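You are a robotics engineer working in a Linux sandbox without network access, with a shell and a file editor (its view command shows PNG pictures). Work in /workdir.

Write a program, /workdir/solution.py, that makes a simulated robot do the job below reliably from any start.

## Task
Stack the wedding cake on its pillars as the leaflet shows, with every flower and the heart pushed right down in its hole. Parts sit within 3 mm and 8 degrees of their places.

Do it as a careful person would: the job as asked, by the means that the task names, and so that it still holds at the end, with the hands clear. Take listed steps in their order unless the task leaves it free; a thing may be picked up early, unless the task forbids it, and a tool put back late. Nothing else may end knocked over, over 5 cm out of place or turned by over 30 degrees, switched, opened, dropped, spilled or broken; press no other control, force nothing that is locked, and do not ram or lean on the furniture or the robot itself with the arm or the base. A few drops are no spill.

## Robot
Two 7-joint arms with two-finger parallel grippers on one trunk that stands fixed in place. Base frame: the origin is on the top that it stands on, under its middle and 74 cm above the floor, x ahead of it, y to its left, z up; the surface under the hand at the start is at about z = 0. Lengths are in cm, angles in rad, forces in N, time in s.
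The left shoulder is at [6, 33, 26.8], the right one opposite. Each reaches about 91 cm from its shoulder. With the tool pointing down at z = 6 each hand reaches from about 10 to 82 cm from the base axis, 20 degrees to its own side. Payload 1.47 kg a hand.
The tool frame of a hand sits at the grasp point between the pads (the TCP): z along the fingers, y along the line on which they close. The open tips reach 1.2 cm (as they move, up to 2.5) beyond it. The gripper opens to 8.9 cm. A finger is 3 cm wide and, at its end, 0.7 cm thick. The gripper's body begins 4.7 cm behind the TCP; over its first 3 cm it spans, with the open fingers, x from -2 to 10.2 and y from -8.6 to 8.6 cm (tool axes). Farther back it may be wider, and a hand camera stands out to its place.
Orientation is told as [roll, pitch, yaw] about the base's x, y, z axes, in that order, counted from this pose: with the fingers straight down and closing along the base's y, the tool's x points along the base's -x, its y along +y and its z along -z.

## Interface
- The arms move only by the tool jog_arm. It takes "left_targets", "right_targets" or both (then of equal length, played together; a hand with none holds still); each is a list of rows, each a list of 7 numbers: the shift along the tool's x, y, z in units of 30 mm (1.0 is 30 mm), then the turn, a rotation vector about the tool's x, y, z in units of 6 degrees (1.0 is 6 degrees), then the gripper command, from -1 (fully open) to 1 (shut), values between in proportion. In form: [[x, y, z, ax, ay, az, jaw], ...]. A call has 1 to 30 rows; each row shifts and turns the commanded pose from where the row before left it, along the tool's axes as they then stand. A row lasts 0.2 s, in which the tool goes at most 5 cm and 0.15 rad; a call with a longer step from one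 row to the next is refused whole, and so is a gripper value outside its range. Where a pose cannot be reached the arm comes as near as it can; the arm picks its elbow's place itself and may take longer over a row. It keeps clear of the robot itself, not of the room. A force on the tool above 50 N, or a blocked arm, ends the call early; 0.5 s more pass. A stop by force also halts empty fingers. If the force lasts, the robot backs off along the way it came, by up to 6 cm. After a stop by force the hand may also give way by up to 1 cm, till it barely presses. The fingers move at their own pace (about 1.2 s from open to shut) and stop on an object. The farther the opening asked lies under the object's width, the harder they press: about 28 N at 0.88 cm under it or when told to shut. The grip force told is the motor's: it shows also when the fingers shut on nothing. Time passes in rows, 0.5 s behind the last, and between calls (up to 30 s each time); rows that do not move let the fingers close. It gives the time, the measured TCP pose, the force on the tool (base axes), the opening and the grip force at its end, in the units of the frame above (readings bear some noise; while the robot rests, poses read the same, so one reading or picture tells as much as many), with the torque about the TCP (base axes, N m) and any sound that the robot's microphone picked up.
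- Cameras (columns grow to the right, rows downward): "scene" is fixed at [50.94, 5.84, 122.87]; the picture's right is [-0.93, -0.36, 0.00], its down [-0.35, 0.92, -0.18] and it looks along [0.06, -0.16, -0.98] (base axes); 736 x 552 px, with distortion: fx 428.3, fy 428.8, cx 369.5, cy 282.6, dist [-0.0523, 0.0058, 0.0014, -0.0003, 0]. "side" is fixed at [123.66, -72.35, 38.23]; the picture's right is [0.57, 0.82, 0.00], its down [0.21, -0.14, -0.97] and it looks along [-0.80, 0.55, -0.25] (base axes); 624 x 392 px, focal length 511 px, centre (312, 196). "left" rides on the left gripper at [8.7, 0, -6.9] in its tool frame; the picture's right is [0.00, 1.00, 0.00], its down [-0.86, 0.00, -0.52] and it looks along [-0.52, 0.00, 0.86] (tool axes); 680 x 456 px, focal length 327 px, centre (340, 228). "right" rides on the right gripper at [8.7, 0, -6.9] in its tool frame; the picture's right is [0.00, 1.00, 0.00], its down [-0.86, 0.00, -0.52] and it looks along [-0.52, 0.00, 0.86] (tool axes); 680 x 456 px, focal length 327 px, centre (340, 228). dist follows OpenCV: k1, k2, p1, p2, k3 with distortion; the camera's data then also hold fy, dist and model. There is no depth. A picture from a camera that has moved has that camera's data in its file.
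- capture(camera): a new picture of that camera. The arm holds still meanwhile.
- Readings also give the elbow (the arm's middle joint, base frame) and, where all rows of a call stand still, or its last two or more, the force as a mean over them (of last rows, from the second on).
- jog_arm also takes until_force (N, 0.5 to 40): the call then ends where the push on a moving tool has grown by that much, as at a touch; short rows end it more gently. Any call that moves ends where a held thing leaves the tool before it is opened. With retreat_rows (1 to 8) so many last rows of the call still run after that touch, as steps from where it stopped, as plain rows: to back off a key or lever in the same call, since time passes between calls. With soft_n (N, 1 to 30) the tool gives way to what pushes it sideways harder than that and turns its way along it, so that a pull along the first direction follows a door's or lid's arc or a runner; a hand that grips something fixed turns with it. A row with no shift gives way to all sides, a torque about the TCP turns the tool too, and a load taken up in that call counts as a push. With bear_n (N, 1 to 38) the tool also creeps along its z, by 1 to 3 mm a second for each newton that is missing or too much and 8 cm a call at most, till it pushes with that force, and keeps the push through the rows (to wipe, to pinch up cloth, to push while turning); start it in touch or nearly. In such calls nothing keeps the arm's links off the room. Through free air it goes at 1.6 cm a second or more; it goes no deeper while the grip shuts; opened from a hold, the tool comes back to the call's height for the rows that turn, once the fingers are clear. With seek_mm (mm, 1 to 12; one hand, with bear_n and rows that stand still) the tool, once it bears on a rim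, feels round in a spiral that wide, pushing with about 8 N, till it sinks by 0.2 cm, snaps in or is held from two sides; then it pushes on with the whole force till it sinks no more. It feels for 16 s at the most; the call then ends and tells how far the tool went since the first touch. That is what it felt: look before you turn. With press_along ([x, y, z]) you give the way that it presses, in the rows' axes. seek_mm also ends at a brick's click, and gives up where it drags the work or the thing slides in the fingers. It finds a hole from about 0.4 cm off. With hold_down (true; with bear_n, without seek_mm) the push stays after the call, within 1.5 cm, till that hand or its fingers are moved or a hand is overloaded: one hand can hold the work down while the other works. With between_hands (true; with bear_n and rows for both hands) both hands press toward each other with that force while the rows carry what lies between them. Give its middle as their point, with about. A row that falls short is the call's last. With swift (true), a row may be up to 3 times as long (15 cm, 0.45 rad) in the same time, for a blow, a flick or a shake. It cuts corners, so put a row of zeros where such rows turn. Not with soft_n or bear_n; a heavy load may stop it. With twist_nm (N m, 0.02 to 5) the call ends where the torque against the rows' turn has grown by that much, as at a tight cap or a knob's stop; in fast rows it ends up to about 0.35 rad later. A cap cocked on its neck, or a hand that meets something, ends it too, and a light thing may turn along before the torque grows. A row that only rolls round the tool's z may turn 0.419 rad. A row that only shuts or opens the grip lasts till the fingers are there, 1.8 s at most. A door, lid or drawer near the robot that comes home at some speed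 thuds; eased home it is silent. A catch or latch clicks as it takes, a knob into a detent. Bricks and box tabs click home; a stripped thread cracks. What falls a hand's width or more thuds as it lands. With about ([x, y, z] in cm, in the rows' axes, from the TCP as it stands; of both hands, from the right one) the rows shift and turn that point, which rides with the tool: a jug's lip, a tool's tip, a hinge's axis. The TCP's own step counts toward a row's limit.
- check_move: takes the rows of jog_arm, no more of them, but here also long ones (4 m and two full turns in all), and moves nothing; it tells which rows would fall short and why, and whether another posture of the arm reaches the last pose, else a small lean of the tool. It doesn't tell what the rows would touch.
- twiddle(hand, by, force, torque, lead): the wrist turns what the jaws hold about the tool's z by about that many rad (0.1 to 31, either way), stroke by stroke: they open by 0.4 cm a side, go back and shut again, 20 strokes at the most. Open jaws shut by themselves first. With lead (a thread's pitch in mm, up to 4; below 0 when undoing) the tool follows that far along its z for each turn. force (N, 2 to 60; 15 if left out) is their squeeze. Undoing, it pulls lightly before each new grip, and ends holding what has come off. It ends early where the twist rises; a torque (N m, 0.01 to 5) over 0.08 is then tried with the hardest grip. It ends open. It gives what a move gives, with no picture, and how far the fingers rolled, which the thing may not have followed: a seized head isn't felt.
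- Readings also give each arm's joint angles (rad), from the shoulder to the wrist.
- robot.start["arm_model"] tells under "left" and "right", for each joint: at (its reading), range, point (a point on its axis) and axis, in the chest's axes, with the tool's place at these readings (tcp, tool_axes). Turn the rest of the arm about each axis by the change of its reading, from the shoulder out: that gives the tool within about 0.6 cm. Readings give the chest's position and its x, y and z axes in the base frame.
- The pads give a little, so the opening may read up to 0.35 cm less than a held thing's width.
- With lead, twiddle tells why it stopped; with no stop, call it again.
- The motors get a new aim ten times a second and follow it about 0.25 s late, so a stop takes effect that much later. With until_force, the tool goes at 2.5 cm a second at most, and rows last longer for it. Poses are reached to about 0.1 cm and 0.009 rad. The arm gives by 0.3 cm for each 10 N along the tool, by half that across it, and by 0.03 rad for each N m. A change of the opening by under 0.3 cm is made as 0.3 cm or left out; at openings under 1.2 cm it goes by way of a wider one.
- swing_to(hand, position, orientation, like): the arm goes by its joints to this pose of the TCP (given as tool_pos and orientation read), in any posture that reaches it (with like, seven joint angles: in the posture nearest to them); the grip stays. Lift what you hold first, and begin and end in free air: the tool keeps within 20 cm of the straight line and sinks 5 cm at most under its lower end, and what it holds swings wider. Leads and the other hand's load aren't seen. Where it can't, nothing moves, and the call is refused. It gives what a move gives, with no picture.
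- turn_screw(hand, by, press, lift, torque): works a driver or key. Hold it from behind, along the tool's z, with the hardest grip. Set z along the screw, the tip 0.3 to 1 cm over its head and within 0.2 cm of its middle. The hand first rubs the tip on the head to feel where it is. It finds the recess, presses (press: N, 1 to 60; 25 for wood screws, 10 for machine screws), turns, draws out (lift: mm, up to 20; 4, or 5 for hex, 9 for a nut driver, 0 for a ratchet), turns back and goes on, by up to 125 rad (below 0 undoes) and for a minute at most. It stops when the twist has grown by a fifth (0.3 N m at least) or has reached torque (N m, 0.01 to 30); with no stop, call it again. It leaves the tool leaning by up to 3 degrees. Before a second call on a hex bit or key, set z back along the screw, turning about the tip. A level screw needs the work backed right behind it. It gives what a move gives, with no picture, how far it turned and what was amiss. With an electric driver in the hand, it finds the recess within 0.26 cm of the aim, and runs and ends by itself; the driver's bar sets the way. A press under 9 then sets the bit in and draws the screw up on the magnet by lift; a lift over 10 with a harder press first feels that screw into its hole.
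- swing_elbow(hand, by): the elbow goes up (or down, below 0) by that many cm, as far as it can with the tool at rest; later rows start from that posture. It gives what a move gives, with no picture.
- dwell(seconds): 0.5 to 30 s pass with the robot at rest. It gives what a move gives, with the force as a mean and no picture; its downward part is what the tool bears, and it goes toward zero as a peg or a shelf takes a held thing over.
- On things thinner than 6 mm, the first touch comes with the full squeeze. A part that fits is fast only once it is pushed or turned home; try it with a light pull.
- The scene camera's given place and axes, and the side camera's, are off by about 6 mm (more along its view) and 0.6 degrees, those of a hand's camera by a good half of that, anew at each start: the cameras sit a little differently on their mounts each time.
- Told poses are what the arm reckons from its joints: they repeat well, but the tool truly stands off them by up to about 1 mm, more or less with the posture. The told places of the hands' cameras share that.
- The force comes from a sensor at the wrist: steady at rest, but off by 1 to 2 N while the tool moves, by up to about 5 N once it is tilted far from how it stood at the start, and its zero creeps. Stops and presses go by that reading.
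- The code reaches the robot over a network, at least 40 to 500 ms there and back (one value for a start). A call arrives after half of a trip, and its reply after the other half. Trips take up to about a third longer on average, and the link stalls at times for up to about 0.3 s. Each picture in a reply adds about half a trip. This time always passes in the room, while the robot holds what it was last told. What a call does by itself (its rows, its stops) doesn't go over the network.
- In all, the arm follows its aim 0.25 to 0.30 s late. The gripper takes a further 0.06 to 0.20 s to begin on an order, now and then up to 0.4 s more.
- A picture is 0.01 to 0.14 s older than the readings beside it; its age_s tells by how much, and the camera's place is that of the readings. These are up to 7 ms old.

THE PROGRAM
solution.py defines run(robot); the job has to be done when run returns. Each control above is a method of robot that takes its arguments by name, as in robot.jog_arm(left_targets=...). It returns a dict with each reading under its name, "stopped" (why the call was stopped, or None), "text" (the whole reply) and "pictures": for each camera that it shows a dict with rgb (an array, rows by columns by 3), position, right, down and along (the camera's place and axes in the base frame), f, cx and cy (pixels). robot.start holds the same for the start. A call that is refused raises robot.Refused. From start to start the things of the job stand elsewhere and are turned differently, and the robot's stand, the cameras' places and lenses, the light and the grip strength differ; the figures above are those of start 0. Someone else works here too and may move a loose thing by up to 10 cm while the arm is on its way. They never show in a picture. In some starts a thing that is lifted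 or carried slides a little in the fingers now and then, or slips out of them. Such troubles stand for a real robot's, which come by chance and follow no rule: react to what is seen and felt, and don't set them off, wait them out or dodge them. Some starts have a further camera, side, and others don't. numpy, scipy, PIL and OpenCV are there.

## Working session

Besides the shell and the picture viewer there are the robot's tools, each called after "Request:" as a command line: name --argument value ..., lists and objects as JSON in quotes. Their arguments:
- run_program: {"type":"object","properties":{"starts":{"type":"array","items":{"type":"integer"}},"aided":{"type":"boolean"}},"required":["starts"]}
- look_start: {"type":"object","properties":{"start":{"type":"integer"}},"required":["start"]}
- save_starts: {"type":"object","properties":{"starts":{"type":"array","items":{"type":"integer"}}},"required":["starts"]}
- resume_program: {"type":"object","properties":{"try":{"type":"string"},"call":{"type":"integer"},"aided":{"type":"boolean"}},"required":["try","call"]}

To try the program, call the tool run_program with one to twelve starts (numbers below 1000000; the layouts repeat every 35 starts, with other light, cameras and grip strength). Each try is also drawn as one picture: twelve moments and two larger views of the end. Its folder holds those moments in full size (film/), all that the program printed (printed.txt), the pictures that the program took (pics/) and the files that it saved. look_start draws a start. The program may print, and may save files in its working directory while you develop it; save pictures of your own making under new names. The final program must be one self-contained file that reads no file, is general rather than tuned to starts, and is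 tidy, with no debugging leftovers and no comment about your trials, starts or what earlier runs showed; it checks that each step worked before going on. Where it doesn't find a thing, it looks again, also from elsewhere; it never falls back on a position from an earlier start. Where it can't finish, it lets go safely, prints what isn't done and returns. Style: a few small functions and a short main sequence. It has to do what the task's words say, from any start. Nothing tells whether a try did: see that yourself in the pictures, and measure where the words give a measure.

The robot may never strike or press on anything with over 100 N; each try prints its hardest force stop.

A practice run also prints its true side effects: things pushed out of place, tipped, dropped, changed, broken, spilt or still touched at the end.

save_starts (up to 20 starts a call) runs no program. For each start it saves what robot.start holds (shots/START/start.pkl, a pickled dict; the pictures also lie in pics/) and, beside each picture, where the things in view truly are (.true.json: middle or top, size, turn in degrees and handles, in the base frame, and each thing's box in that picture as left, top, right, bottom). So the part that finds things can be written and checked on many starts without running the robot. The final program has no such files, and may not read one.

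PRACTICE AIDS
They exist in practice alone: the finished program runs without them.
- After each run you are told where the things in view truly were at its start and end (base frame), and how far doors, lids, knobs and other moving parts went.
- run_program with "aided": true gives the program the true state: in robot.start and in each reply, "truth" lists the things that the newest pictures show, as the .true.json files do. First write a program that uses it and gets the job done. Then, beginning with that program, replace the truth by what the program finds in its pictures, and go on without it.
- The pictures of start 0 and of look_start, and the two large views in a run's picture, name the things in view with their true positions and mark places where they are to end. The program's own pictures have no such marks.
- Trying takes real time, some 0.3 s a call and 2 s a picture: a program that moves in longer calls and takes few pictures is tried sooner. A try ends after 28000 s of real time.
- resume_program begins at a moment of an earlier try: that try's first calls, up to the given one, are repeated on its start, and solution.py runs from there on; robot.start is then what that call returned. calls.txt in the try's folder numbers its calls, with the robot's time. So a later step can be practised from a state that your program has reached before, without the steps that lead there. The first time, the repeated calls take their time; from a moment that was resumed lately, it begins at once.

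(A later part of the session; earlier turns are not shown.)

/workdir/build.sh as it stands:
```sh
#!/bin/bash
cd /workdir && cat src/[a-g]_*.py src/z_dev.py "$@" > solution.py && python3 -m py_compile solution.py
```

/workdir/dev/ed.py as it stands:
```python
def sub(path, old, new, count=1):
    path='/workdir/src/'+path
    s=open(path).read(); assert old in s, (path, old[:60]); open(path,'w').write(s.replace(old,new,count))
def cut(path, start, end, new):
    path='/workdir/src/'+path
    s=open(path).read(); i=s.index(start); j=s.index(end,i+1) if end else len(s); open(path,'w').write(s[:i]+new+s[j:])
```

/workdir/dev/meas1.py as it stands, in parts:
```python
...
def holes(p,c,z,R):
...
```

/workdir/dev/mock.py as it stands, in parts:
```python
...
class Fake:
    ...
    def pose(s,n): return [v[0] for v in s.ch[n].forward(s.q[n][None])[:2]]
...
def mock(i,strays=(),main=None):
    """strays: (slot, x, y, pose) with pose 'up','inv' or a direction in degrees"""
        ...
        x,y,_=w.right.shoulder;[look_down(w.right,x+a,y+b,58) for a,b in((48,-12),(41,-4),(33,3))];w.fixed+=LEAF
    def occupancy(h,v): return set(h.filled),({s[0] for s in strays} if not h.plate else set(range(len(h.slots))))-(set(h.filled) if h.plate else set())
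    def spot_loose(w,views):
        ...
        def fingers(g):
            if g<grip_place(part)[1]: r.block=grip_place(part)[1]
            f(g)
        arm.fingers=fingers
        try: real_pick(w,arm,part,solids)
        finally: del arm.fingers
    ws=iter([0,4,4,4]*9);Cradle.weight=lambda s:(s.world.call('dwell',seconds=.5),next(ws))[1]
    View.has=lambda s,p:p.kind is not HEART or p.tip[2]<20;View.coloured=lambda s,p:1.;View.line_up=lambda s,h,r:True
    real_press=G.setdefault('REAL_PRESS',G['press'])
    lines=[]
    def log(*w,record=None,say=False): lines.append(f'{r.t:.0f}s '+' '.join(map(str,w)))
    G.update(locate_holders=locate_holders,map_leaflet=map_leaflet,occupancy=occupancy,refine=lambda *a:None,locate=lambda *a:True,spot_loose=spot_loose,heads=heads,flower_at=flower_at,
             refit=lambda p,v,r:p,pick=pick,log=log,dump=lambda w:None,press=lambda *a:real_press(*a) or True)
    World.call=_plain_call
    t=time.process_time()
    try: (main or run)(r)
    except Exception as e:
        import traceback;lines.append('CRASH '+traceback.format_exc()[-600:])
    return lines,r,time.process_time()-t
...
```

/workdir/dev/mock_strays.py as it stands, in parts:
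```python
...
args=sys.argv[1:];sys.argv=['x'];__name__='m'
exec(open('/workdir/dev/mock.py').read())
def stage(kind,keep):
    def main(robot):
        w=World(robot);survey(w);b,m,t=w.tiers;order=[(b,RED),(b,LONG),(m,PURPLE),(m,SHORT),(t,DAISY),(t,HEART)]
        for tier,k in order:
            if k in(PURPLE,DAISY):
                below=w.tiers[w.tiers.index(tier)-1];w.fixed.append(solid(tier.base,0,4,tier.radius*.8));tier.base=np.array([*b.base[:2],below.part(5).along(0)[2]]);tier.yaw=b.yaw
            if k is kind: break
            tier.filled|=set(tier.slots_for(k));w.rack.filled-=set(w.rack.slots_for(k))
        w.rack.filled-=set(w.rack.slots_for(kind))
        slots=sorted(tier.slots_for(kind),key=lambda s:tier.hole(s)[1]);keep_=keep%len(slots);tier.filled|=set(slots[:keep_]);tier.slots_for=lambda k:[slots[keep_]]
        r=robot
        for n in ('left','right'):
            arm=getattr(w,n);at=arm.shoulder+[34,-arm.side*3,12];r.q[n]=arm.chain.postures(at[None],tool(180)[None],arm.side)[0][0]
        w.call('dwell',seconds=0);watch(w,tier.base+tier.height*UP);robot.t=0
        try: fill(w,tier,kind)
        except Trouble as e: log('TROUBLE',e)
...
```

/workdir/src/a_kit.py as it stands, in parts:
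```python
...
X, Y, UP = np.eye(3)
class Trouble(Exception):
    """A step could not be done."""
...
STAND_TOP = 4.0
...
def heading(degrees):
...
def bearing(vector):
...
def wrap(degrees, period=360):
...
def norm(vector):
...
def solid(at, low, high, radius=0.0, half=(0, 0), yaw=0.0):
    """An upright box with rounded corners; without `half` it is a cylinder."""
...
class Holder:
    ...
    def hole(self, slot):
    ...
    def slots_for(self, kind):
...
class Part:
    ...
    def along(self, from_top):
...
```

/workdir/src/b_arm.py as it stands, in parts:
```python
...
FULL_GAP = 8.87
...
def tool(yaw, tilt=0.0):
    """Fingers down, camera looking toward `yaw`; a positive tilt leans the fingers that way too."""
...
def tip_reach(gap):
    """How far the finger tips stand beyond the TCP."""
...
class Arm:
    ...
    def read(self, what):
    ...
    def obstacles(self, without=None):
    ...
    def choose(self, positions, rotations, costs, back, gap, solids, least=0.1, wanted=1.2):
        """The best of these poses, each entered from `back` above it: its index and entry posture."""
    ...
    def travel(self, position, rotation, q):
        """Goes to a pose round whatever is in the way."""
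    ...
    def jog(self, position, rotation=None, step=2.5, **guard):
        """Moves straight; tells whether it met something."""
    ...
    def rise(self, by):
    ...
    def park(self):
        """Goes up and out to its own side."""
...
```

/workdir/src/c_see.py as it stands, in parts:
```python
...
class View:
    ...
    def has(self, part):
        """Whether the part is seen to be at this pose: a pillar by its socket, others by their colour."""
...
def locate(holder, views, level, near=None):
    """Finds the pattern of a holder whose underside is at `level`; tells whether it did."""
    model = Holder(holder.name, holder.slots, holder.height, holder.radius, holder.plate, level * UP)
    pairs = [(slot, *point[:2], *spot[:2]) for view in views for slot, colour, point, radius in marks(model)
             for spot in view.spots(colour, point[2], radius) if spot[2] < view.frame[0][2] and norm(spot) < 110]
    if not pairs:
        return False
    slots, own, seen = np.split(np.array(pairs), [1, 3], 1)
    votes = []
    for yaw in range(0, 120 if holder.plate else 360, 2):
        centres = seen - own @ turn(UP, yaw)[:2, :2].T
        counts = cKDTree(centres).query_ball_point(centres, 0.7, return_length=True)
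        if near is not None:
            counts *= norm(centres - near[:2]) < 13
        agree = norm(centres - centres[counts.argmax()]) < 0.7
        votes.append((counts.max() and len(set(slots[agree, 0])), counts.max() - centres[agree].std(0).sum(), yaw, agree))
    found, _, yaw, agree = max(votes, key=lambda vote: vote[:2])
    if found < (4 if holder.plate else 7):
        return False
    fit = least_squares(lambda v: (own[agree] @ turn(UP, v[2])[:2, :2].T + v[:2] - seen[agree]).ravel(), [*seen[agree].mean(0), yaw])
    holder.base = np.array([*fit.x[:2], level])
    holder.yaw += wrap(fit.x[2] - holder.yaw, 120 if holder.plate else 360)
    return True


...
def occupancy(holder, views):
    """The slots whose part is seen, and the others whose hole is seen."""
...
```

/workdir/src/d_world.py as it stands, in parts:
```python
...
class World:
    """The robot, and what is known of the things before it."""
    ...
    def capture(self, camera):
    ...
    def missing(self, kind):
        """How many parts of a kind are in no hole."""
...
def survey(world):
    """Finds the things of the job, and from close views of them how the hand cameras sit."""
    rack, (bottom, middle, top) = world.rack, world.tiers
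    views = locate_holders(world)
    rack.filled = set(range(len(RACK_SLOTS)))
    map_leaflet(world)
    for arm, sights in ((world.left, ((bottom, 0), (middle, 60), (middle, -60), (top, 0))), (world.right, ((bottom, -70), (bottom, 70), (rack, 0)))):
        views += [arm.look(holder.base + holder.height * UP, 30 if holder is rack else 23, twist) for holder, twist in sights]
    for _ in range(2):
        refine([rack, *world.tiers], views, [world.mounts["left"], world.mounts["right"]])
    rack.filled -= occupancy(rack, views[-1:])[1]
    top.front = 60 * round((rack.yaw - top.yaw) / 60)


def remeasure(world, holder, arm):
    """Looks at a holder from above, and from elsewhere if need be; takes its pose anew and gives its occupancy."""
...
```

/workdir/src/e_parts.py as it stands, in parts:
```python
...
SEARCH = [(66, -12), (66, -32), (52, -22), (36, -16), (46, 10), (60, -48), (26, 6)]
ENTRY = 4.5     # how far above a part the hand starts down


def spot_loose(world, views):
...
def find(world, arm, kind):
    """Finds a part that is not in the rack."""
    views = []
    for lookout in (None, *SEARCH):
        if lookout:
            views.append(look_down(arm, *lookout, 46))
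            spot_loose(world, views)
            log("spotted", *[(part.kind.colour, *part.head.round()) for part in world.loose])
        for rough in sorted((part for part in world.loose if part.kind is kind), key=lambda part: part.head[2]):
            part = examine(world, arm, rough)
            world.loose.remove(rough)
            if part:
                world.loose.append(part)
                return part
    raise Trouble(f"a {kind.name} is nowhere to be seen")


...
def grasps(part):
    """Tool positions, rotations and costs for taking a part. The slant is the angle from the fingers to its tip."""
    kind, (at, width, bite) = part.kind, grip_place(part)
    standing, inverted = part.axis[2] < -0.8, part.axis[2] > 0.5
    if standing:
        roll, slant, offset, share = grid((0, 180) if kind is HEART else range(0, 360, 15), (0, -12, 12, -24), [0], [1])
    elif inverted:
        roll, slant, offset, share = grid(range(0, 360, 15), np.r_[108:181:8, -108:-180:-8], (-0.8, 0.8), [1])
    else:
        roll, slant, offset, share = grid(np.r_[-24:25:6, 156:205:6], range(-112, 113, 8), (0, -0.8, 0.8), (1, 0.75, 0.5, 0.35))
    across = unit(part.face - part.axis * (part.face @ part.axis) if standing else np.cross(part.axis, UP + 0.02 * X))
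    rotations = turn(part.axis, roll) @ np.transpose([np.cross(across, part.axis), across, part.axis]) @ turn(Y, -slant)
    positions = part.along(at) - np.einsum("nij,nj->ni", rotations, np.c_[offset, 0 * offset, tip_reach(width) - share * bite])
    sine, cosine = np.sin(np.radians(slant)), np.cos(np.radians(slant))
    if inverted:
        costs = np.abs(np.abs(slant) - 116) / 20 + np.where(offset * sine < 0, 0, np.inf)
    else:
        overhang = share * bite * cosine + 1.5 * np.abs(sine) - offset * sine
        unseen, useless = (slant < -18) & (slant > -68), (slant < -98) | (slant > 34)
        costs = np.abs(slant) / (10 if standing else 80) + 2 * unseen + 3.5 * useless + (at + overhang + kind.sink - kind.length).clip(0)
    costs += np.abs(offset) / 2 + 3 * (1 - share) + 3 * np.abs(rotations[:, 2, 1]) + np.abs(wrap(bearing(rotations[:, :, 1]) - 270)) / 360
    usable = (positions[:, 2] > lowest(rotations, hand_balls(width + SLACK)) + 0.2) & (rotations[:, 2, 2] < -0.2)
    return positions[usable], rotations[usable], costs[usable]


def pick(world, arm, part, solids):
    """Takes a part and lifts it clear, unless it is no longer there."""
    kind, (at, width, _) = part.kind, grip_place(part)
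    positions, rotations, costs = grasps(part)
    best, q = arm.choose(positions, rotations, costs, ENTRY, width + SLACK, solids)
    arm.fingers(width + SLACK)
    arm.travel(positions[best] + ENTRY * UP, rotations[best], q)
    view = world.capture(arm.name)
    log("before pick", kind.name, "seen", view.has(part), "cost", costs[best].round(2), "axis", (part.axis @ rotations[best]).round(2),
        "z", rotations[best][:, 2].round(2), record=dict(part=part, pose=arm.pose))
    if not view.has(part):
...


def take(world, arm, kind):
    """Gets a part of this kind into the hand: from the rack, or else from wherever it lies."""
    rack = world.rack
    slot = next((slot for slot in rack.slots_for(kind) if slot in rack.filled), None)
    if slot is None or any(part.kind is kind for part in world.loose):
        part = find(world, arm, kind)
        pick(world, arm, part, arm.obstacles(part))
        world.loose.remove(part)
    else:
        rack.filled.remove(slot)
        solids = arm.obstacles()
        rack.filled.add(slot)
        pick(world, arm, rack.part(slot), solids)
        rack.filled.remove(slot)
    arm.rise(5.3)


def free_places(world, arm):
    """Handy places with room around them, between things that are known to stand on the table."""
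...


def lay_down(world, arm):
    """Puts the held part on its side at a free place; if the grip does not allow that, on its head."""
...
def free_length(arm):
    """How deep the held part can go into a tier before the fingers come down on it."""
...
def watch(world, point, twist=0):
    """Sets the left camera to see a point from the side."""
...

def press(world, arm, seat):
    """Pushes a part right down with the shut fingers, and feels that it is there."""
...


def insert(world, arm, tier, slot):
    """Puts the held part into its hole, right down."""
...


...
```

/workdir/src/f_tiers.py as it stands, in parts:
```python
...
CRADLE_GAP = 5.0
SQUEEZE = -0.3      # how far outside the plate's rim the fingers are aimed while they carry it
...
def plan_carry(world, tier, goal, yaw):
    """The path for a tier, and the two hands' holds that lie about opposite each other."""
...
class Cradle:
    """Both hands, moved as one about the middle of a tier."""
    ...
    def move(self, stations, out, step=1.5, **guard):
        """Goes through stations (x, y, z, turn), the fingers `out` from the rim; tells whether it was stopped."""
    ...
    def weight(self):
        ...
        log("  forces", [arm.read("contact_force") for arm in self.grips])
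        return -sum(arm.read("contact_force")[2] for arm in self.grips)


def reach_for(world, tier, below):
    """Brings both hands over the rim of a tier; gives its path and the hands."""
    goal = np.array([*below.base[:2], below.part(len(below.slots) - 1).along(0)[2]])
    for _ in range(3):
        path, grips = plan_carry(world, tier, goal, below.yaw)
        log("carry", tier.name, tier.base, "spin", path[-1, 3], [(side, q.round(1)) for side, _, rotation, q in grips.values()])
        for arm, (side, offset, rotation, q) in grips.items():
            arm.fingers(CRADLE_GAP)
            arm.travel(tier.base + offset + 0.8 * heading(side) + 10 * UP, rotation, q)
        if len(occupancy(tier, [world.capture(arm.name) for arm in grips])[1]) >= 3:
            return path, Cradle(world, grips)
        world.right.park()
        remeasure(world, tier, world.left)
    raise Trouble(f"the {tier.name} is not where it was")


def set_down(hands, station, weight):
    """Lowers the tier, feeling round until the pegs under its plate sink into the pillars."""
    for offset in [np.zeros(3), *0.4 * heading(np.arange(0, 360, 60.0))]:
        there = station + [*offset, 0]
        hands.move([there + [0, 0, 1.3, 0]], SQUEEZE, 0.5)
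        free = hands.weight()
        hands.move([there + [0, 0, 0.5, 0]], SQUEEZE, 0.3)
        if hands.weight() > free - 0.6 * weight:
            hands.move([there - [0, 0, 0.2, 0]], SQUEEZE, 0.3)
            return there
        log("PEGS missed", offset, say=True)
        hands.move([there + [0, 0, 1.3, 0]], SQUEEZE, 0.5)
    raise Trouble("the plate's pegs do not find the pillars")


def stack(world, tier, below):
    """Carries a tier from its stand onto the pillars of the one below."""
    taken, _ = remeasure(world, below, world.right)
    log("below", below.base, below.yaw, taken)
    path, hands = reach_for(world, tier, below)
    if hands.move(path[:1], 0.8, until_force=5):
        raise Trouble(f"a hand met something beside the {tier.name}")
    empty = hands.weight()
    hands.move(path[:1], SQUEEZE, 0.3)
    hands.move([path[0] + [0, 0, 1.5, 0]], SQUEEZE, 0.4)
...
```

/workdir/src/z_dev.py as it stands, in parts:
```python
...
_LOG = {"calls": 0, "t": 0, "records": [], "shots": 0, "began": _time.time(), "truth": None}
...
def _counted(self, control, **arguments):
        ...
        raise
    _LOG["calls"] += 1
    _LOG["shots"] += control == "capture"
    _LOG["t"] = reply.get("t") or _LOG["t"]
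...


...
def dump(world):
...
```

View /workdir/tmp/m.png

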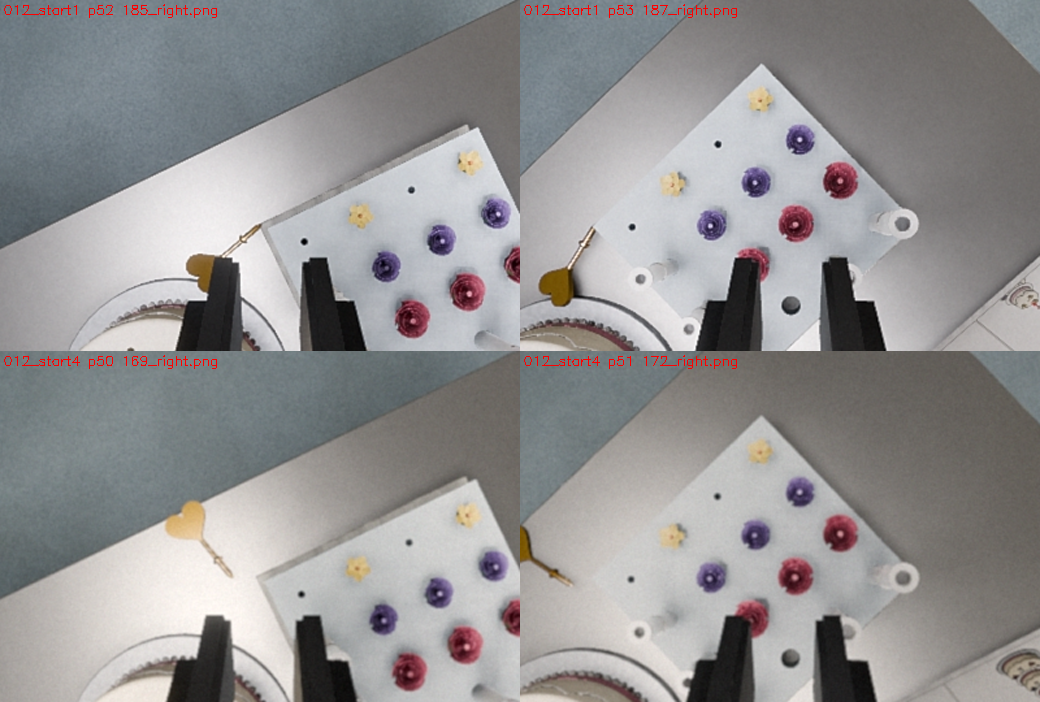

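```bash
cd /workdir && python3 - <<'EOF'
import sys;sys.path.insert(0,'dev')
from ed import *
sub('e_parts.py','''        if lookout:
            views.append''','''        if lookout:
            arm.fingers(FULL_GAP)
            views.append''')
sub('e_parts.py','(0, -12, 12, -24), [0], [1])','(0, -12, 12, -24), (0, -0.8, 0.8), [1])')
sub('e_parts.py','costs += np.abs(offset) / 2 +','costs += np.abs(offset) * (2.5 if standing else 0.5) +')
cut('e_parts.py','def take(','def free_places','''def take(world, arm, kind):
    """Gets a part of this kind into the hand: one that lies about, or else one from the rack."""
    rack = world.rack
    if world.missing(kind):
        part = find(world, arm, kind)
        pick(world, arm, part, arm.obstacles(part))
        world.loose.remove(part)
    else:
        slot = min(rack.filled.intersection(rack.slots_for(kind)))
        part = rack.part(slot)
        pick(world, arm, part, [piece for piece in arm.obstacles() if piece not in part.solids()])
        rack.filled.remove(slot)
    arm.rise(5.3)


''')
cut('e_parts.py','def press(','def insert(','''def press(world, arm, seat, above):
    """Pushes a part right down with the shut fingers; tells whether it is felt to be there."""
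    top = seat.along(0) + tip_reach(0.3) * UP
    yaws = np.arange(0, 360, 30.0)
    rotations, solids = tool(yaws), [piece for piece in arm.obstacles() if piece not in seat.solids()]
    best, q = arm.choose(np.tile(top, (len(yaws), 1)), rotations, np.abs(wrap(yaws - bearing(arm.pose[1][:, 1]) + 90)) / 90, above, 0.3, solids)
    arm.fingers(0.3)
    arm.travel(top + above * UP, rotations[best], q)
    for force in (4, 10):
        arm.jog(top - 0.6 * UP, rotations[best], step=0.4, until_force=force)
        proud = arm.pose[0][2] - top[2]
        log("  press", force, "proud", round(proud, 2))
        if proud < 0.15:
            break
    arm.rise(above - proud)
    return abs(proud) < 0.3


''')
cut('e_parts.py','''    view = world.capture(arm.name)
    log("  after"''',None,'''    seen = world.capture(arm.name).has(seat)
    log("  after", seen)
    if not (seen and abs(depth - seat.kind.sink) < 0.18 or press(world, arm, seat, max(seat.kind.sink - depth, 0) + 2)):
        tier.filled.remove(slot)
        raise Trouble(f"a {seat.kind.name} is not right down in its hole")


def well_held(arm):
    """Whether the part can be put in as it is held: the hand not below it, its tip free and in the camera's view."""
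    load = arm.load
    return load.axis[2] > -0.17 and load.axis[0] < 0.57 and free_length(arm) > 0.55 * load.kind.sink


def take_stock(world, arm, tier, kind):
    """After a mishap, sees anew where the rack and the tier stand and what is in their holes."""
    if arm.load and arm.load.axis[2] < 0.9:
        lay_down(world, arm)
    taken, empty = remeasure(world, world.rack, arm)
    world.rack.filled = (world.rack.filled | taken) - empty
    _, empty = remeasure(world, tier, arm)
    tier.filled -= empty
    for slot in set(tier.slots_for(kind)) - tier.filled - empty:
        if not arm.load and world.missing(kind) and press(world, arm, tier.part(slot), kind.sink + 1):
            tier.filled.add(slot)
    log("stock", sorted(world.rack.filled), sorted(tier.filled), world.rack.base[:2].round(1), tier.base[:2].round(1))


def fill(world, tier, kind):
    """Sets all parts of a kind into a tier, beginning farthest from the watching left hand."""
    arm, mishaps, unsure = world.right, 0, False
    for _ in range(20):
        slots = sorted(set(tier.slots_for(kind)) - tier.filled, key=lambda slot: tier.hole(slot)[1])
        if not slots:
            return
        try:
            if unsure:
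                take_stock(world, arm, tier, kind)
            elif not arm.load:
                take(world, arm, kind)
            elif well_held(arm):
                insert(world, arm, tier, slots[0])
            else:
                lay_down(world, arm)
            unsure = False
        except Trouble as trouble:
            log("RETRY", repr(trouble), say=True, record=dump(world))
            mishaps, unsure = mishaps + 1, True
            if mishaps > MISHAPS:
                raise
    raise Trouble(f"a {kind.name} cannot be taken so that it goes in")


def decorate(world, tier):
    """Sets in a tier's flowers, then its pillars or the heart, and sees from above that none is missing."""
    for _ in range(3):
        watch(world, tier.base + tier.height * UP)
        for kind in dict.fromkeys(kind for kind, _, _ in tier.slots):
            fill(world, tier, kind)
        taken, empty = remeasure(world, tier, world.right)
        log("checked", tier.name, sorted(taken), sorted(empty), tier.base.round(2), round(tier.yaw, 1))
        if not empty:
            return
        tier.filled -= empty
    raise Trouble(f"the parts do not stay in the {tier.name}")

''')
sub('e_parts.py','ENTRY = 4.5     # how far above a part the hand starts down\n','ENTRY = 4.5     # how far above a part the hand starts down\nMISHAPS = 4     # how many are borne for each kind of part\n')
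sub('e_parts.py','for _ in range(20):','for _ in range(30):')
sub('c_see.py','if found < (4 if holder.plate else 7):','if found < (7 if not holder.plate else 4 if near is None else 3):')
sub('f_tiers.py','''        return -sum(arm.read("contact_force")[2] for arm in self.grips)
''','''        return -sum(arm.read("contact_force")[2] for arm in self.grips)

    def release(self, station):
        self.move([station - [0, 0, 0.2, 0]], SQUEEZE, 0.3)
        self.move([station - [0, 0, 0.2, 0]], 1.2, 0.3)
        self.move([station + [0, 0, 10, 0]], 2.0)
''')
cut('f_tiers.py','def reach_for',None,'''def reach_for(world, tier, below):
    """Brings both hands over the rim of a tier; gives its path and the hands."""
    goal = np.array([*below.base[:2], below.part(len(below.slots) - 1).along(0)[2]])
    path, grips = plan_carry(world, tier, goal, below.yaw)
    log("carry", tier.name, tier.base.round(2), "spin", path[-1, 3].round(), [side for side, _, rotation, q in grips.values()])
    for arm, (side, offset, rotation, q) in grips.items():
        arm.fingers(CRADLE_GAP)
        arm.travel(tier.base + offset + 0.8 * heading(side) + 10 * UP, rotation, q)
    return path, Cradle(world, grips)


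def find_pegs(hands, station, weight):
    """Lowers the tier, feeling round until the pegs under its plate sink into the pillars; gives that station."""
    for offset in [np.zeros(3), *0.4 * heading(np.arange(0, 360, 60.0))]:
        there = station + [*offset, 0]
        hands.move([there + [0, 0, 1.3, 0]], SQUEEZE, 0.5)
        free = hands.weight()
        hands.move([there + [0, 0, 0.5, 0]], SQUEEZE, 0.3)
        if hands.weight() > free - 0.6 * weight:
            return there
        log("PEGS missed", offset, say=True)
        hands.move([there + [0, 0, 1.3, 0]], SQUEEZE, 0.5)


def carry(hands, path):
    """Takes a tier to its place, or else leaves it on its stand; tells whether it is in place."""
    if hands.move(path[:1], 0.8, until_force=5):
        hands.move([path[0] + [0, 0, 10, 0]], 0.8)
        return False
    empty = hands.weight()
    hands.move(path[:1], SQUEEZE, 0.3)
    hands.move([path[0] + [0, 0, 1.5, 0]], SQUEEZE, 0.4)
    weight = hands.weight() - empty
    log("  weight", round(weight, 1))
    if weight > 0.7:
        hands.move(path[1:-1], SQUEEZE)
        if (station := find_pegs(hands, path[-1], weight)) is not None:
            hands.release(station)
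            return True
        hands.move(path[-2:0:-1], SQUEEZE)
    hands.release(path[0])
    return False


def stack(world, tier, below):
    """Moves a tier from its stand onto the pillars of the one below, and sees that it sits there."""
    for _ in range(4):
        path, hands = reach_for(world, tier, below)
        still_there = len(occupancy(tier, [world.capture(arm.name) for arm in hands.grips])[1]) >= 3
        placed = still_there and carry(hands, path)
        if placed:
            world.fixed.append(solid(tier.base, 0, STAND_TOP, 0.8 * tier.radius))
            tier.base, tier.yaw = path[-1, :3], tier.yaw + path[-1, 3]
        world.right.park()
        remeasure(world, tier, world.left)
        log("  placed", still_there, placed, (tier.base - path[-1, :3]).round(2), round(wrap(tier.yaw - below.yaw, 120), 1), say=not placed)
        if placed:
            if norm(tier.base - path[-1, :3]) > 0.5 or abs(wrap(tier.yaw - below.yaw, 120)) > 6:
                raise Trouble(f"the {tier.name} sits askew on its pillars")
            return
        remeasure(world, below, world.right)
    raise Trouble(f"the {tier.name} cannot be set on its pillars")

''')
open('src/g_run.py','w').write('''
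# ---------------------------------------------------------------- the job

def report(world, trouble):
    print(f"Stopped: {trouble}.")
    for tier in world.tiers:
        lacking = [kind.name for slot, (kind, _, _) in enumerate(tier.slots) if slot not in tier.filled]
        if tier is not world.tiers[0] and (tier.base is None or tier.base[2] <= STAND_TOP):
            print(f"Not done: the {tier.name} is not on its pillars.")
        if lacking:
            print(f"Not done: the {tier.name} lacks {', '.join(lacking)}.")


def clear_hands(world):
    with suppress(Trouble):
        if world.right.load:
            lay_down(world, world.right)
    for arm in (world.right, world.left):
        with suppress(Trouble):
            arm.park()


def run(robot):
    world = World(robot)
    bottom, middle, top = world.tiers
    try:
        survey(world)
        decorate(world, bottom)
        stack(world, middle, bottom)
        decorate(world, middle)
        stack(world, top, middle)
        decorate(world, top)
    except Trouble as trouble:
        log("TROUBLE", str(trouble), record=dump(world))
        report(world, trouble)
    clear_hands(world)
    log("end", say=True, record=dump(world))

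''')
sub('d_world.py','''    top.front = 60 * round((rack.yaw - top.yaw) / 60)
''','''    top.front = 60 * round((rack.yaw - top.yaw) / 60)
    log("survey", [(*h.base[:2].round(2), round(h.yaw, 1)) for h in world.holders], set(range(16)) - rack.filled, record=dump(world))
''')
s=open('dev/mock.py').read()
s=s.replace("def occupancy(h,v): return set(h.filled),({s[0] for s in strays} if not h.plate else set(range(len(h.slots))))-(set(h.filled) if h.plate else set())","def occupancy(h,v): return set(h.filled),({s[0] for s in strays} if not h.plate else set(range(len(h.slots))))-(set(h.filled) if h.plate else set())")
s=s.replace("press=lambda *a:real_press(*a) or True","press=lambda *a:real_press(*a) or True,push_in=lambda arm,*a:min(real_push(arm,*a),arm.load.kind.sink)")
s=s.replace("    lines=[]\n","    real_push=G.setdefault('REAL_PUSH',G['push_in'])\n    lines=[]\n")
open('dev/mock.py','w').write(s)
s=open('dev/mock_strays.py').read()
s=s.replace("        w.rack.filled-=set(w.rack.slots_for(kind))\n","")
s=s.replace("keep_=keep%len(slots);tier.filled|=set(slots[:keep_]);","keep_=0;")
open('dev/mock_strays.py','w').write(s)
EOF
./build.sh && (python3 dev/mock_strays.py real 2>&1 | cut -c1-300 &  python3 dev/mock.py 0 21 15 | cut -c1-400; wait)
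```

```text
(4, 15, 83.15, -19.2, -107) sim 54 cpu 5 []  2.78 axis [-0.99  0. -0.1 ] z [ 0.22  0.42 -0.88] | 39s push 3 depth 2.01 of 2.01  2.4
(7, 15, 84.3, -24.1, -147) sim 43 cpu 5 []  1.63 axis [-1.  0.  0.03] z [ 0.28  0.19 -0.94] | 39s push 3 depth 2.9 of 2.4  2.4
(7, 15, 84, -24.5, -135) sim 53 cpu 5 []  1.77 axis [-0.99 -0. -0.1 ] z [ 0.32  0.34 -0.88] | 38s push 3 depth 2.04 of 2.04  2.4
(8, 15, 77, -18.9, -117) sim 44 cpu 5 []  1.53 axis [-0.95 -0.  0.31] z [ 0.01  0.07 -1.  ] | 40s push 3 depth 2.9 of 2.4  2.4
(10, 15, 79.6, -26.2, -122) sim 42 cpu 5 []  1.61 axis [-0.98 -0.  0.17] z [ 0.09  0.18 -0.98] | 39s push 3 depth 2.9 of 2.4  2.4
(17, 15, 82.1, -25, -116) sim 44 cpu 5 []  2.56 axis [-0.98 -0.  0.17] z [ 0.16  0.15 -0.98] | 41s push 3 depth 2.9 of 2.4  2.4
(21, 15, 77.1, -19.1, 13) sim 49 cpu 5 []  1.64 axis [0.53 0. 0.85] z [ 0.58  0.14 -0.81] | 38s push 3 depth 1.49 of 1.49  2.4
(24, 15, 73.9, -16.8, -103) sim 41 cpu 5 []  1.57 axis [-0.95 -0.  0.31] z [-0.  0.07 -1.  ] | 37s push 3 depth 2.9 of 2.4  2.4
(28, 15, 75.6, -17.8, -167) sim 42 cpu 5 []  1.35 axis [-0.95 -0.  0.31] z [ 0.06  0.02 -1.  ] | 39s push 3 depth 2.9 of 2.4  2.4
(21, 15, 57.2, -10.7, 'up') sim 43 cpu 5 []  0.17 axis [0. 0. 1.] z [ 0.  0. -1.] | 40s push 3 depth 2.9 of 2.4  2.4
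(10, 15, 71, -24, 'up') sim 41 cpu 5 []  2.12 axis [0. 0. 1.] z [ 0.  0. -1.] | 37s push 3 depth 2.9 of 2.4  2.4
(17, 15, 73.1, -17.5, 'up') sim 40 cpu 5 []  0.12 axis [0. 0. 1.] z [ 0.  0. -1.] | 37s push 3 depth 2.9 of 2.4  2.4
0 sim 564 cpu 24 [] []
21 sim 569 cpu 22 [] []
15 sim 573 cpu 24 ['short left [53. -6. 30.]', 'short left [54. -6. 32.]', 'short left [54. -6. 33.]'] []
```

```bash
cd /workdir && python3 - <<'EOF'
import sys;sys.path.insert(0,'dev')
from ed import *
sub('z_dev.py','''    _LOG["calls"] += 1
''','''    if _LOG["t"] > 1000:
        raise TimeoutError("practice limit")
    _LOG["calls"] += 1
''')
open('src/z_dev.py','a').write('''

_job = run


def run(robot):
    import traceback
    try:
        _job(robot)
    except Exception:
        log("CRASH", traceback.format_exc()[-1200:])
        print("CRASH", traceback.format_exc()[-120:])
''')
EOF
cat > dev/brief.py <<'EOF'
#!/usr/bin/env python3
# brief.py RUNPREFIX : the notable lines of each log
import sys,glob,re
for d in sorted(glob.glob(f'/workdir/runs/{sys.argv[1]}*')):
    print('==',d.split('/')[-1]);last=None
    for l in open(d+'/log.txt'):
        l=re.sub(r'array\(|np\.float64\(','',l.rstrip());l=re.sub(r'\s+',' ',l);l=re.sub(r'\|\d+m\]',']',l)
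        body=l.split('] ',1)[-1]
        if 'before pick' in l and 'seen True' in l and re.search(r'axis \[-?0\. -?0\. 1\. ?\]|axis \[ ?-?0\. -?0\. 1\. ?\]',l): continue
        if body.startswith(('gripped','stem','after True','carry','weight')): continue
        m=re.match(r'push 3 depth ([\d.]+) of ([\d.]+) True',body)
        if m and abs(float(m[1])-float(m[2]))<.15: continue
        m=re.match(r'sight .* tip \[(.*?)\] head \[(.*?)\]',body)
        if m:
            if max(abs(float(x)) for x in (m[1]+' '+m[2]).split())<.35: continue
            l=l.split('] [[')[0]
        if body.startswith('examine'): l=re.sub(r'\[\[.*\]\] ','',l)
        if body==last: continue
        last=body;print(l[:int(sys.argv[2]) if len(sys.argv)>2 else 150])
EOF
./build.sh
```

```text
(no output)
```

Request:
run_program --starts '[5,7,17,28]' --aided true

```text
start 5: the program ran to its end; ended at 195 s after 176 calls; force stops 0; side effects: none; picture: runs/013_start5/film.png
truly, at the start (base frame, cm): bottom cake tier middle [49.3, -6.2, 4.4], turned 135.0 degrees; large sugar rose middle [69.4, -36.6, 3.6], turned 135.0 degrees; large sugar rose middle [65.2, -32.4, 3.6], turned 135.0 degrees; large sugar rose middle [61.0, -28.1, 3.6], turned 135.0 degrees; long cake pillar middle [65.5, -40.6, 7.4], turned 135.0 degrees; long cake pillar middle [61.2, -36.3, 7.4], turned 135.0 degrees; long cake pillar middle [57.0, -32.1, 7.4], turned 135.0 degrees; middle cake tier middle [22.4, 6.8, 7.0], turned 135.0 degrees; small sugar rose middle [73.4, -32.7, 3.4], turned 135.0 degrees; small sugar rose middle [69.2, -28.4, 3.4], turned 135.0 degrees; small sugar rose middle [64.9, -24.2, 3.4], turned 135.0 degrees; short cake pillar middle [60.7, -19.9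, 6.6], turned 135.0 degrees; short cake pillar middle [56.7, -23.9, 6.6], turned 135.0 degrees; short cake pillar middle [52.7, -27.9, 6.6], turned 135.0 degrees; top cake tier middle [24.7, 27.0, 6.7], turned 135.0 degrees; yellow sugar daisy middle [80.1, -19.7, 2.0], turned -129.0 degrees
truly, at the end (base frame, cm): bottom cake tier middle [49.3, -6.2, 4.4], turned 135.0 degrees; large sugar rose middle [41.3, -24.6, 1.1], turned 102.0 degrees; large sugar rose middle [42.0, -4.2, 8.7], turned 136.0 degrees; large sugar rose middle [51.2, -13.4, 8.7], turned 136.0 degrees; long cake pillar middle [65.5, -40.6, 7.4], turned 135.0 degrees; long cake pillar middle [61.2, -36.3, 7.4], turned 135.0 degrees; long cake pillar middle [57.0, -32.1, 7.4], turned 135.0 degrees; middle cake tier middle [22.4, 6.8, 7.0], turned 135.0 degrees; small sugar rose middle [73.4, -32.7, 3.4], turned 135.0 degrees; small sugar rose middle [69.2, -28.4, 3.4], turned 135.0 degrees; small sugar rose middle [64.9, -24.2, 3.4], turned 135.0 degrees; short cake pillar middle [60.7, -19.9, 6.6], turned 135.0 degrees; short cake pillar middle [56.7, -23.9, 6.6], turned 135.0 degrees; short cake pillar middle [52.7, -27.9, 6.6], turned 135.0 degrees; top cake tier middle [24.7, 27.0, 6.7], turned 135.0 degrees; yellow sugar daisy middle [80.1, -19.7, 2.0], turned -129.0 degrees
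[71|p21|108s|8m] RETRY Trouble('the right arm cannot swing there')
[83|p23|124s|10m] RETRY Trouble('the right arm cannot swing there')
[95|p25|140s|11m] RETRY Trouble('the right arm cannot swing there')
[107|p27|157s|12m] RETRY Trouble('the right arm cannot swing there')
[119|p29|175s|14m] RETRY Trouble('the right arm cannot swing there')
Stopped: the right arm cannot swing there.
Not done: the bottom tier lacks large rose, long pillar, long pillar, long pillar.
Not done: the middle tier is not on its pillars.
Not done: the middle tier lacks small rose, small rose, small rose, short pillar, short pillar, short pillar.
Not done: the top tier is not on its pillars.
Not done: the top tier lacks daisy, daisy, daisy, heart.
[128|p29|195s|15m] end

start 7: the program ran to its end; ended at 220 s after 173 calls; force stops 0; side effects: none; picture: runs/013_start7/film.png
truly, at the start (base frame, cm): bottom cake tier middle [43.6, -8.2, 4.4], turned 136.0 degrees; large sugar rose middle [69.4, -36.6, 3.6], turned 135.0 degrees; large sugar rose middle [65.2, -32.4, 3.6], turned 135.0 degrees; large sugar rose middle [61.0, -28.1, 3.6], turned 135.0 degrees; long cake pillar middle [65.5, -40.6, 7.4], turned 135.0 degrees; long cake pillar middle [61.2, -36.3, 7.4], turned 135.0 degrees; long cake pillar middle [57.0, -32.1, 7.4], turned 135.0 degrees; middle cake tier middle [22.5, 5.9, 7.0], turned 132.0 degrees; small sugar rose middle [73.4, -32.7, 3.4], turned 135.0 degrees; small sugar rose middle [69.2, -28.4, 3.4], turned 135.0 degrees; small sugar rose middle [64.9, -24.2, 3.4], turned 135.0 degrees; short cake pillar middle [60.7, -19.9, 6.6], turned 135.0 degrees; short cake pillar middle [56.7, -23.9, 6.6], turned 135.0 degrees; short cake pillar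 middle [52.7, -27.9, 6.6], turned 135.0 degrees; top cake tier middle [26.0, 25.9, 6.7], turned 132.0 degrees; yellow sugar daisy middle [77.4, -28.7, 3.2], turned 135.0 degrees
truly, at the end (base frame, cm): bottom cake tier middle [43.6, -8.2, 4.4], turned 136.0 degrees; large sugar rose middle [51.1, -37.4, 1.1], turned -104.0 degrees; large sugar rose middle [36.4, -6.4, 8.7], turned 144.0 degrees; large sugar rose middle [45.7, -15.5, 8.7], turned 136.0 degrees; long cake pillar middle [65.5, -40.6, 7.4], turned 135.0 degrees; long cake pillar middle [61.2, -36.3, 7.4], turned 135.0 degrees; long cake pillar middle [57.0, -32.1, 7.4], turned 135.0 degrees; middle cake tier middle [22.5, 5.9, 7.0], turned 132.0 degrees; small sugar rose middle [73.4, -32.7, 3.4], turned 135.0 degrees; small sugar rose middle [69.2, -28.4, 3.4], turned 135.0 degrees; small sugar rose middle [64.9, -24.2, 3.4], turned 135.0 degrees; short cake pillar middle [60.7, -19.9, 6.6], turned 135.0 degrees; short cake pillar middle [56.7, -23.9, 6.6], turned 135.0 degrees; short cake pillar middle [52.8, -27.9, 6.6], turned 135.0 degrees; top cake tier middle [26.0, 25.9, 6.7], turned 132.0 degrees; yellow sugar daisy middle [77.4, -28.7, 3.2], turned 135.0 degrees
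[72|p21|125s|9m] RETRY Trouble('the right arm cannot swing there')
[84|p23|145s|11m] RETRY Trouble('the right arm cannot swing there')
[96|p25|164s|12m] RETRY Trouble('the right arm cannot swing there')
[108|p27|180s|13m] RETRY Trouble('the right arm cannot swing there')
[120|p29|199s|15m] RETRY Trouble('the right arm cannot swing there')
Stopped: the right arm cannot swing there.
Not done: the bottom tier lacks large rose, long pillar, long pillar, long pillar.
Not done: the middle tier is not on its pillars.
Not done: the middle tier lacks small rose, small rose, small rose, short pillar, short pillar, short pillar.
Not done: the top tier is not on its pillars.
Not done: the top tier lacks daisy, daisy, daisy, heart.
[128|p29|220s|17m] end

start 17: the program ran to its end; ended at 252 s after 173 calls; force stops 0; side effects: none; picture: runs/013_start17/film.png
truly, at the start (base frame, cm): bottom cake tier middle [46.9, -6.3, 4.4], turned 142.0 degrees; large sugar rose middle [69.4, -36.6, 3.6], turned 135.0 degrees; large sugar rose middle [65.2, -32.4, 3.6], turned 135.0 degrees; large sugar rose middle [61.0, -28.1, 3.6], turned 135.0 degrees; long cake pillar middle [65.5, -40.6, 7.4], turned 135.0 degrees; long cake pillar middle [61.2, -36.3, 7.4], turned 135.0 degrees; long cake pillar middle [57.0, -32.1, 7.4], turned 135.0 degrees; middle cake tier middle [20.4, 8.7, 7.0], turned 132.0 degrees; small sugar rose middle [69.9, -8.8, 2.2], turned -154.0 degrees; small sugar rose middle [69.2, -28.4, 3.4], turned 135.0 degrees; small sugar rose middle [64.9, -24.2, 3.4], turned 135.0 degrees; short cake pillar middle [60.7, -19.9, 6.6], turned 135.0 degrees; short cake pillar middle [56.7, -23.9, 6.6], turned 135.0 degrees; short cake pillar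 middle [52.7, -27.9, 6.6], turned 135.0 degrees; top cake tier middle [23.8, 28.7, 6.7], turned 132.0 degrees; yellow sugar daisy middle [81.4, -26.2, 0.8], turned -151.0 degrees
truly, at the end (base frame, cm): bottom cake tier middle [46.9, -6.3, 4.4], turned 142.0 degrees; large sugar rose middle [48.7, -36.7, 1.5], turned -140.0 degrees; large sugar rose middle [39.4, -5.2, 8.7], turned 140.0 degrees; large sugar rose middle [49.6, -13.3, 8.7], turned 135.0 degrees; long cake pillar middle [65.5, -40.6, 7.4], turned 135.0 degrees; long cake pillar middle [61.2, -36.3, 7.4], turned 135.0 degrees; long cake pillar middle [57.0, -32.1, 7.4], turned 135.0 degrees; middle cake tier middle [20.4, 8.7, 7.0], turned 132.0 degrees; small sugar rose middle [69.9, -8.8, 2.2], turned -154.0 degrees; small sugar rose middle [69.2, -28.4, 3.4], turned 135.0 degrees; small sugar rose middle [64.9, -24.2, 3.4], turned 135.0 degrees; short cake pillar middle [60.7, -19.9, 6.6], turned 135.0 degrees; short cake pillar middle [56.7, -23.9, 6.6], turned 135.0 degrees; short cake pillar middle [52.7, -27.9, 6.6], turned 135.0 degrees; top cake tier middle [23.8, 28.7, 6.7], turned 132.0 degrees; yellow sugar daisy middle [81.4, -26.2, 0.8], turned -151.0 degrees
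[73|p21|133s|9m] RETRY Trouble('the right arm cannot swing there')
[85|p23|158s|11m] RETRY Trouble('the right arm cannot swing there')
[97|p25|182s|13m] RETRY Trouble('the right arm cannot swing there')
[109|p27|204s|15m] RETRY Trouble('the right arm cannot swing there')
[121|p29|229s|17m] RETRY Trouble('the right arm cannot swing there')
Stopped: the right arm cannot swing there.
Not done: the bottom tier lacks large rose, long pillar, long pillar, long pillar.
Not done: the middle tier is not on its pillars.
Not done: the middle tier lacks small rose, small rose, small rose, short pillar, short pillar, short pillar.
Not done: the top tier is not on its pillars.
Not done: the top tier lacks daisy, daisy, daisy, heart.
[128|p29|251s|19m] end

start 28: the program ran to its end; ended at 566 s after 432 calls; force stops 0; side effects: none; picture: runs/013_start28/film.png
truly, at the start (base frame, cm): bottom cake tier middle [42.7, -10.0, 4.4], turned 133.0 degrees; large sugar rose middle [69.4, -36.6, 3.6], turned 135.0 degrees; large sugar rose middle [65.2, -32.4, 3.6], turned 135.0 degrees; large sugar rose middle [61.0, -28.1, 3.6], turned 135.0 degrees; long cake pillar middle [65.5, -40.6, 7.4], turned 135.0 degrees; long cake pillar middle [61.2, -36.3, 7.4], turned 135.0 degrees; long cake pillar middle [57.0, -32.1, 7.4], turned 135.0 degrees; middle cake tier middle [22.8, 6.7, 7.0], turned 137.0 degrees; small sugar rose middle [62.4, -43.9, 2.2], turned 154.0 degrees; small sugar rose middle [69.2, -28.4, 3.4], turned 135.0 degrees; small sugar rose middle [64.9, -24.2, 3.4], turned 135.0 degrees; short cake pillar middle [60.7, -19.9, 6.6], turned 135.0 degrees; short cake pillar middle [56.7, -23.9, 6.6], turned 135.0 degrees; short cake pillar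 middle [52.7, -27.9, 6.6], turned 135.0 degrees; top cake tier middle [24.6, 26.9, 6.7], turned 137.0 degrees; yellow sugar daisy middle [77.4, -28.7, 3.2], turned 135.0 degrees
truly, at the end (base frame, cm): bottom cake tier middle [42.7, -10.0, 4.4], turned 133.0 degrees; large sugar rose middle [48.2, -4.9, 8.7], turned 143.0 degrees; large sugar rose middle [35.6, -7.8, 8.7], turned 135.0 degrees; large sugar rose middle [44.5, -17.3, 8.7], turned 141.0 degrees; long cake pillar middle [41.3, -4.1, 7.8], turned 137.0 degrees; long cake pillar middle [48.5, -11.7, 7.8], turned 136.0 degrees; long cake pillar middle [38.4, -14.1, 7.8], turned 137.0 degrees; middle cake tier middle [42.7, -10.0, 17.3], turned 133.0 degrees; small sugar rose middle [43.9, -15.0, 21.0], turned 108.0 degrees; small sugar rose middle [46.6, -6.4, 21.0], turned 136.0 degrees; small sugar rose middle [37.8, -8.5, 21.0], turned 137.0 degrees; short cake pillar middle [41.7, -5.8, 20.5], turned 144.0 degrees; short cake pillar middle [46.8, -11.2, 20.5], turned 149.0 degrees; short cake pillar middle [39.6, -13.0, 20.5], turned 135.0 degrees; top cake tier middle [24.6, 26.9, 6.7], turned 137.0 degrees; yellow sugar daisy middle [77.4, -28.7, 3.2], turned 135.0 degrees
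[72|p21|110s|8m] RETRY Trouble('the right arm cannot swing there')
[84|p23|125s|9m] RETRY Trouble('the right arm cannot swing there')
[96|p25|143s|11m] RETRY Trouble('the right arm cannot swing there')
[108|p27|160s|12m] RETRY Trouble('the right arm cannot swing there')
[370|p99|533s|46m] RETRY Trouble('a small rose is nowhere to be seen')
Stopped: the middle tier is not in sight.
Not done: the top tier is not on its pillars.
Not done: the top tier lacks daisy, daisy, daisy, heart.
[389|p104|566s|48m] end
```

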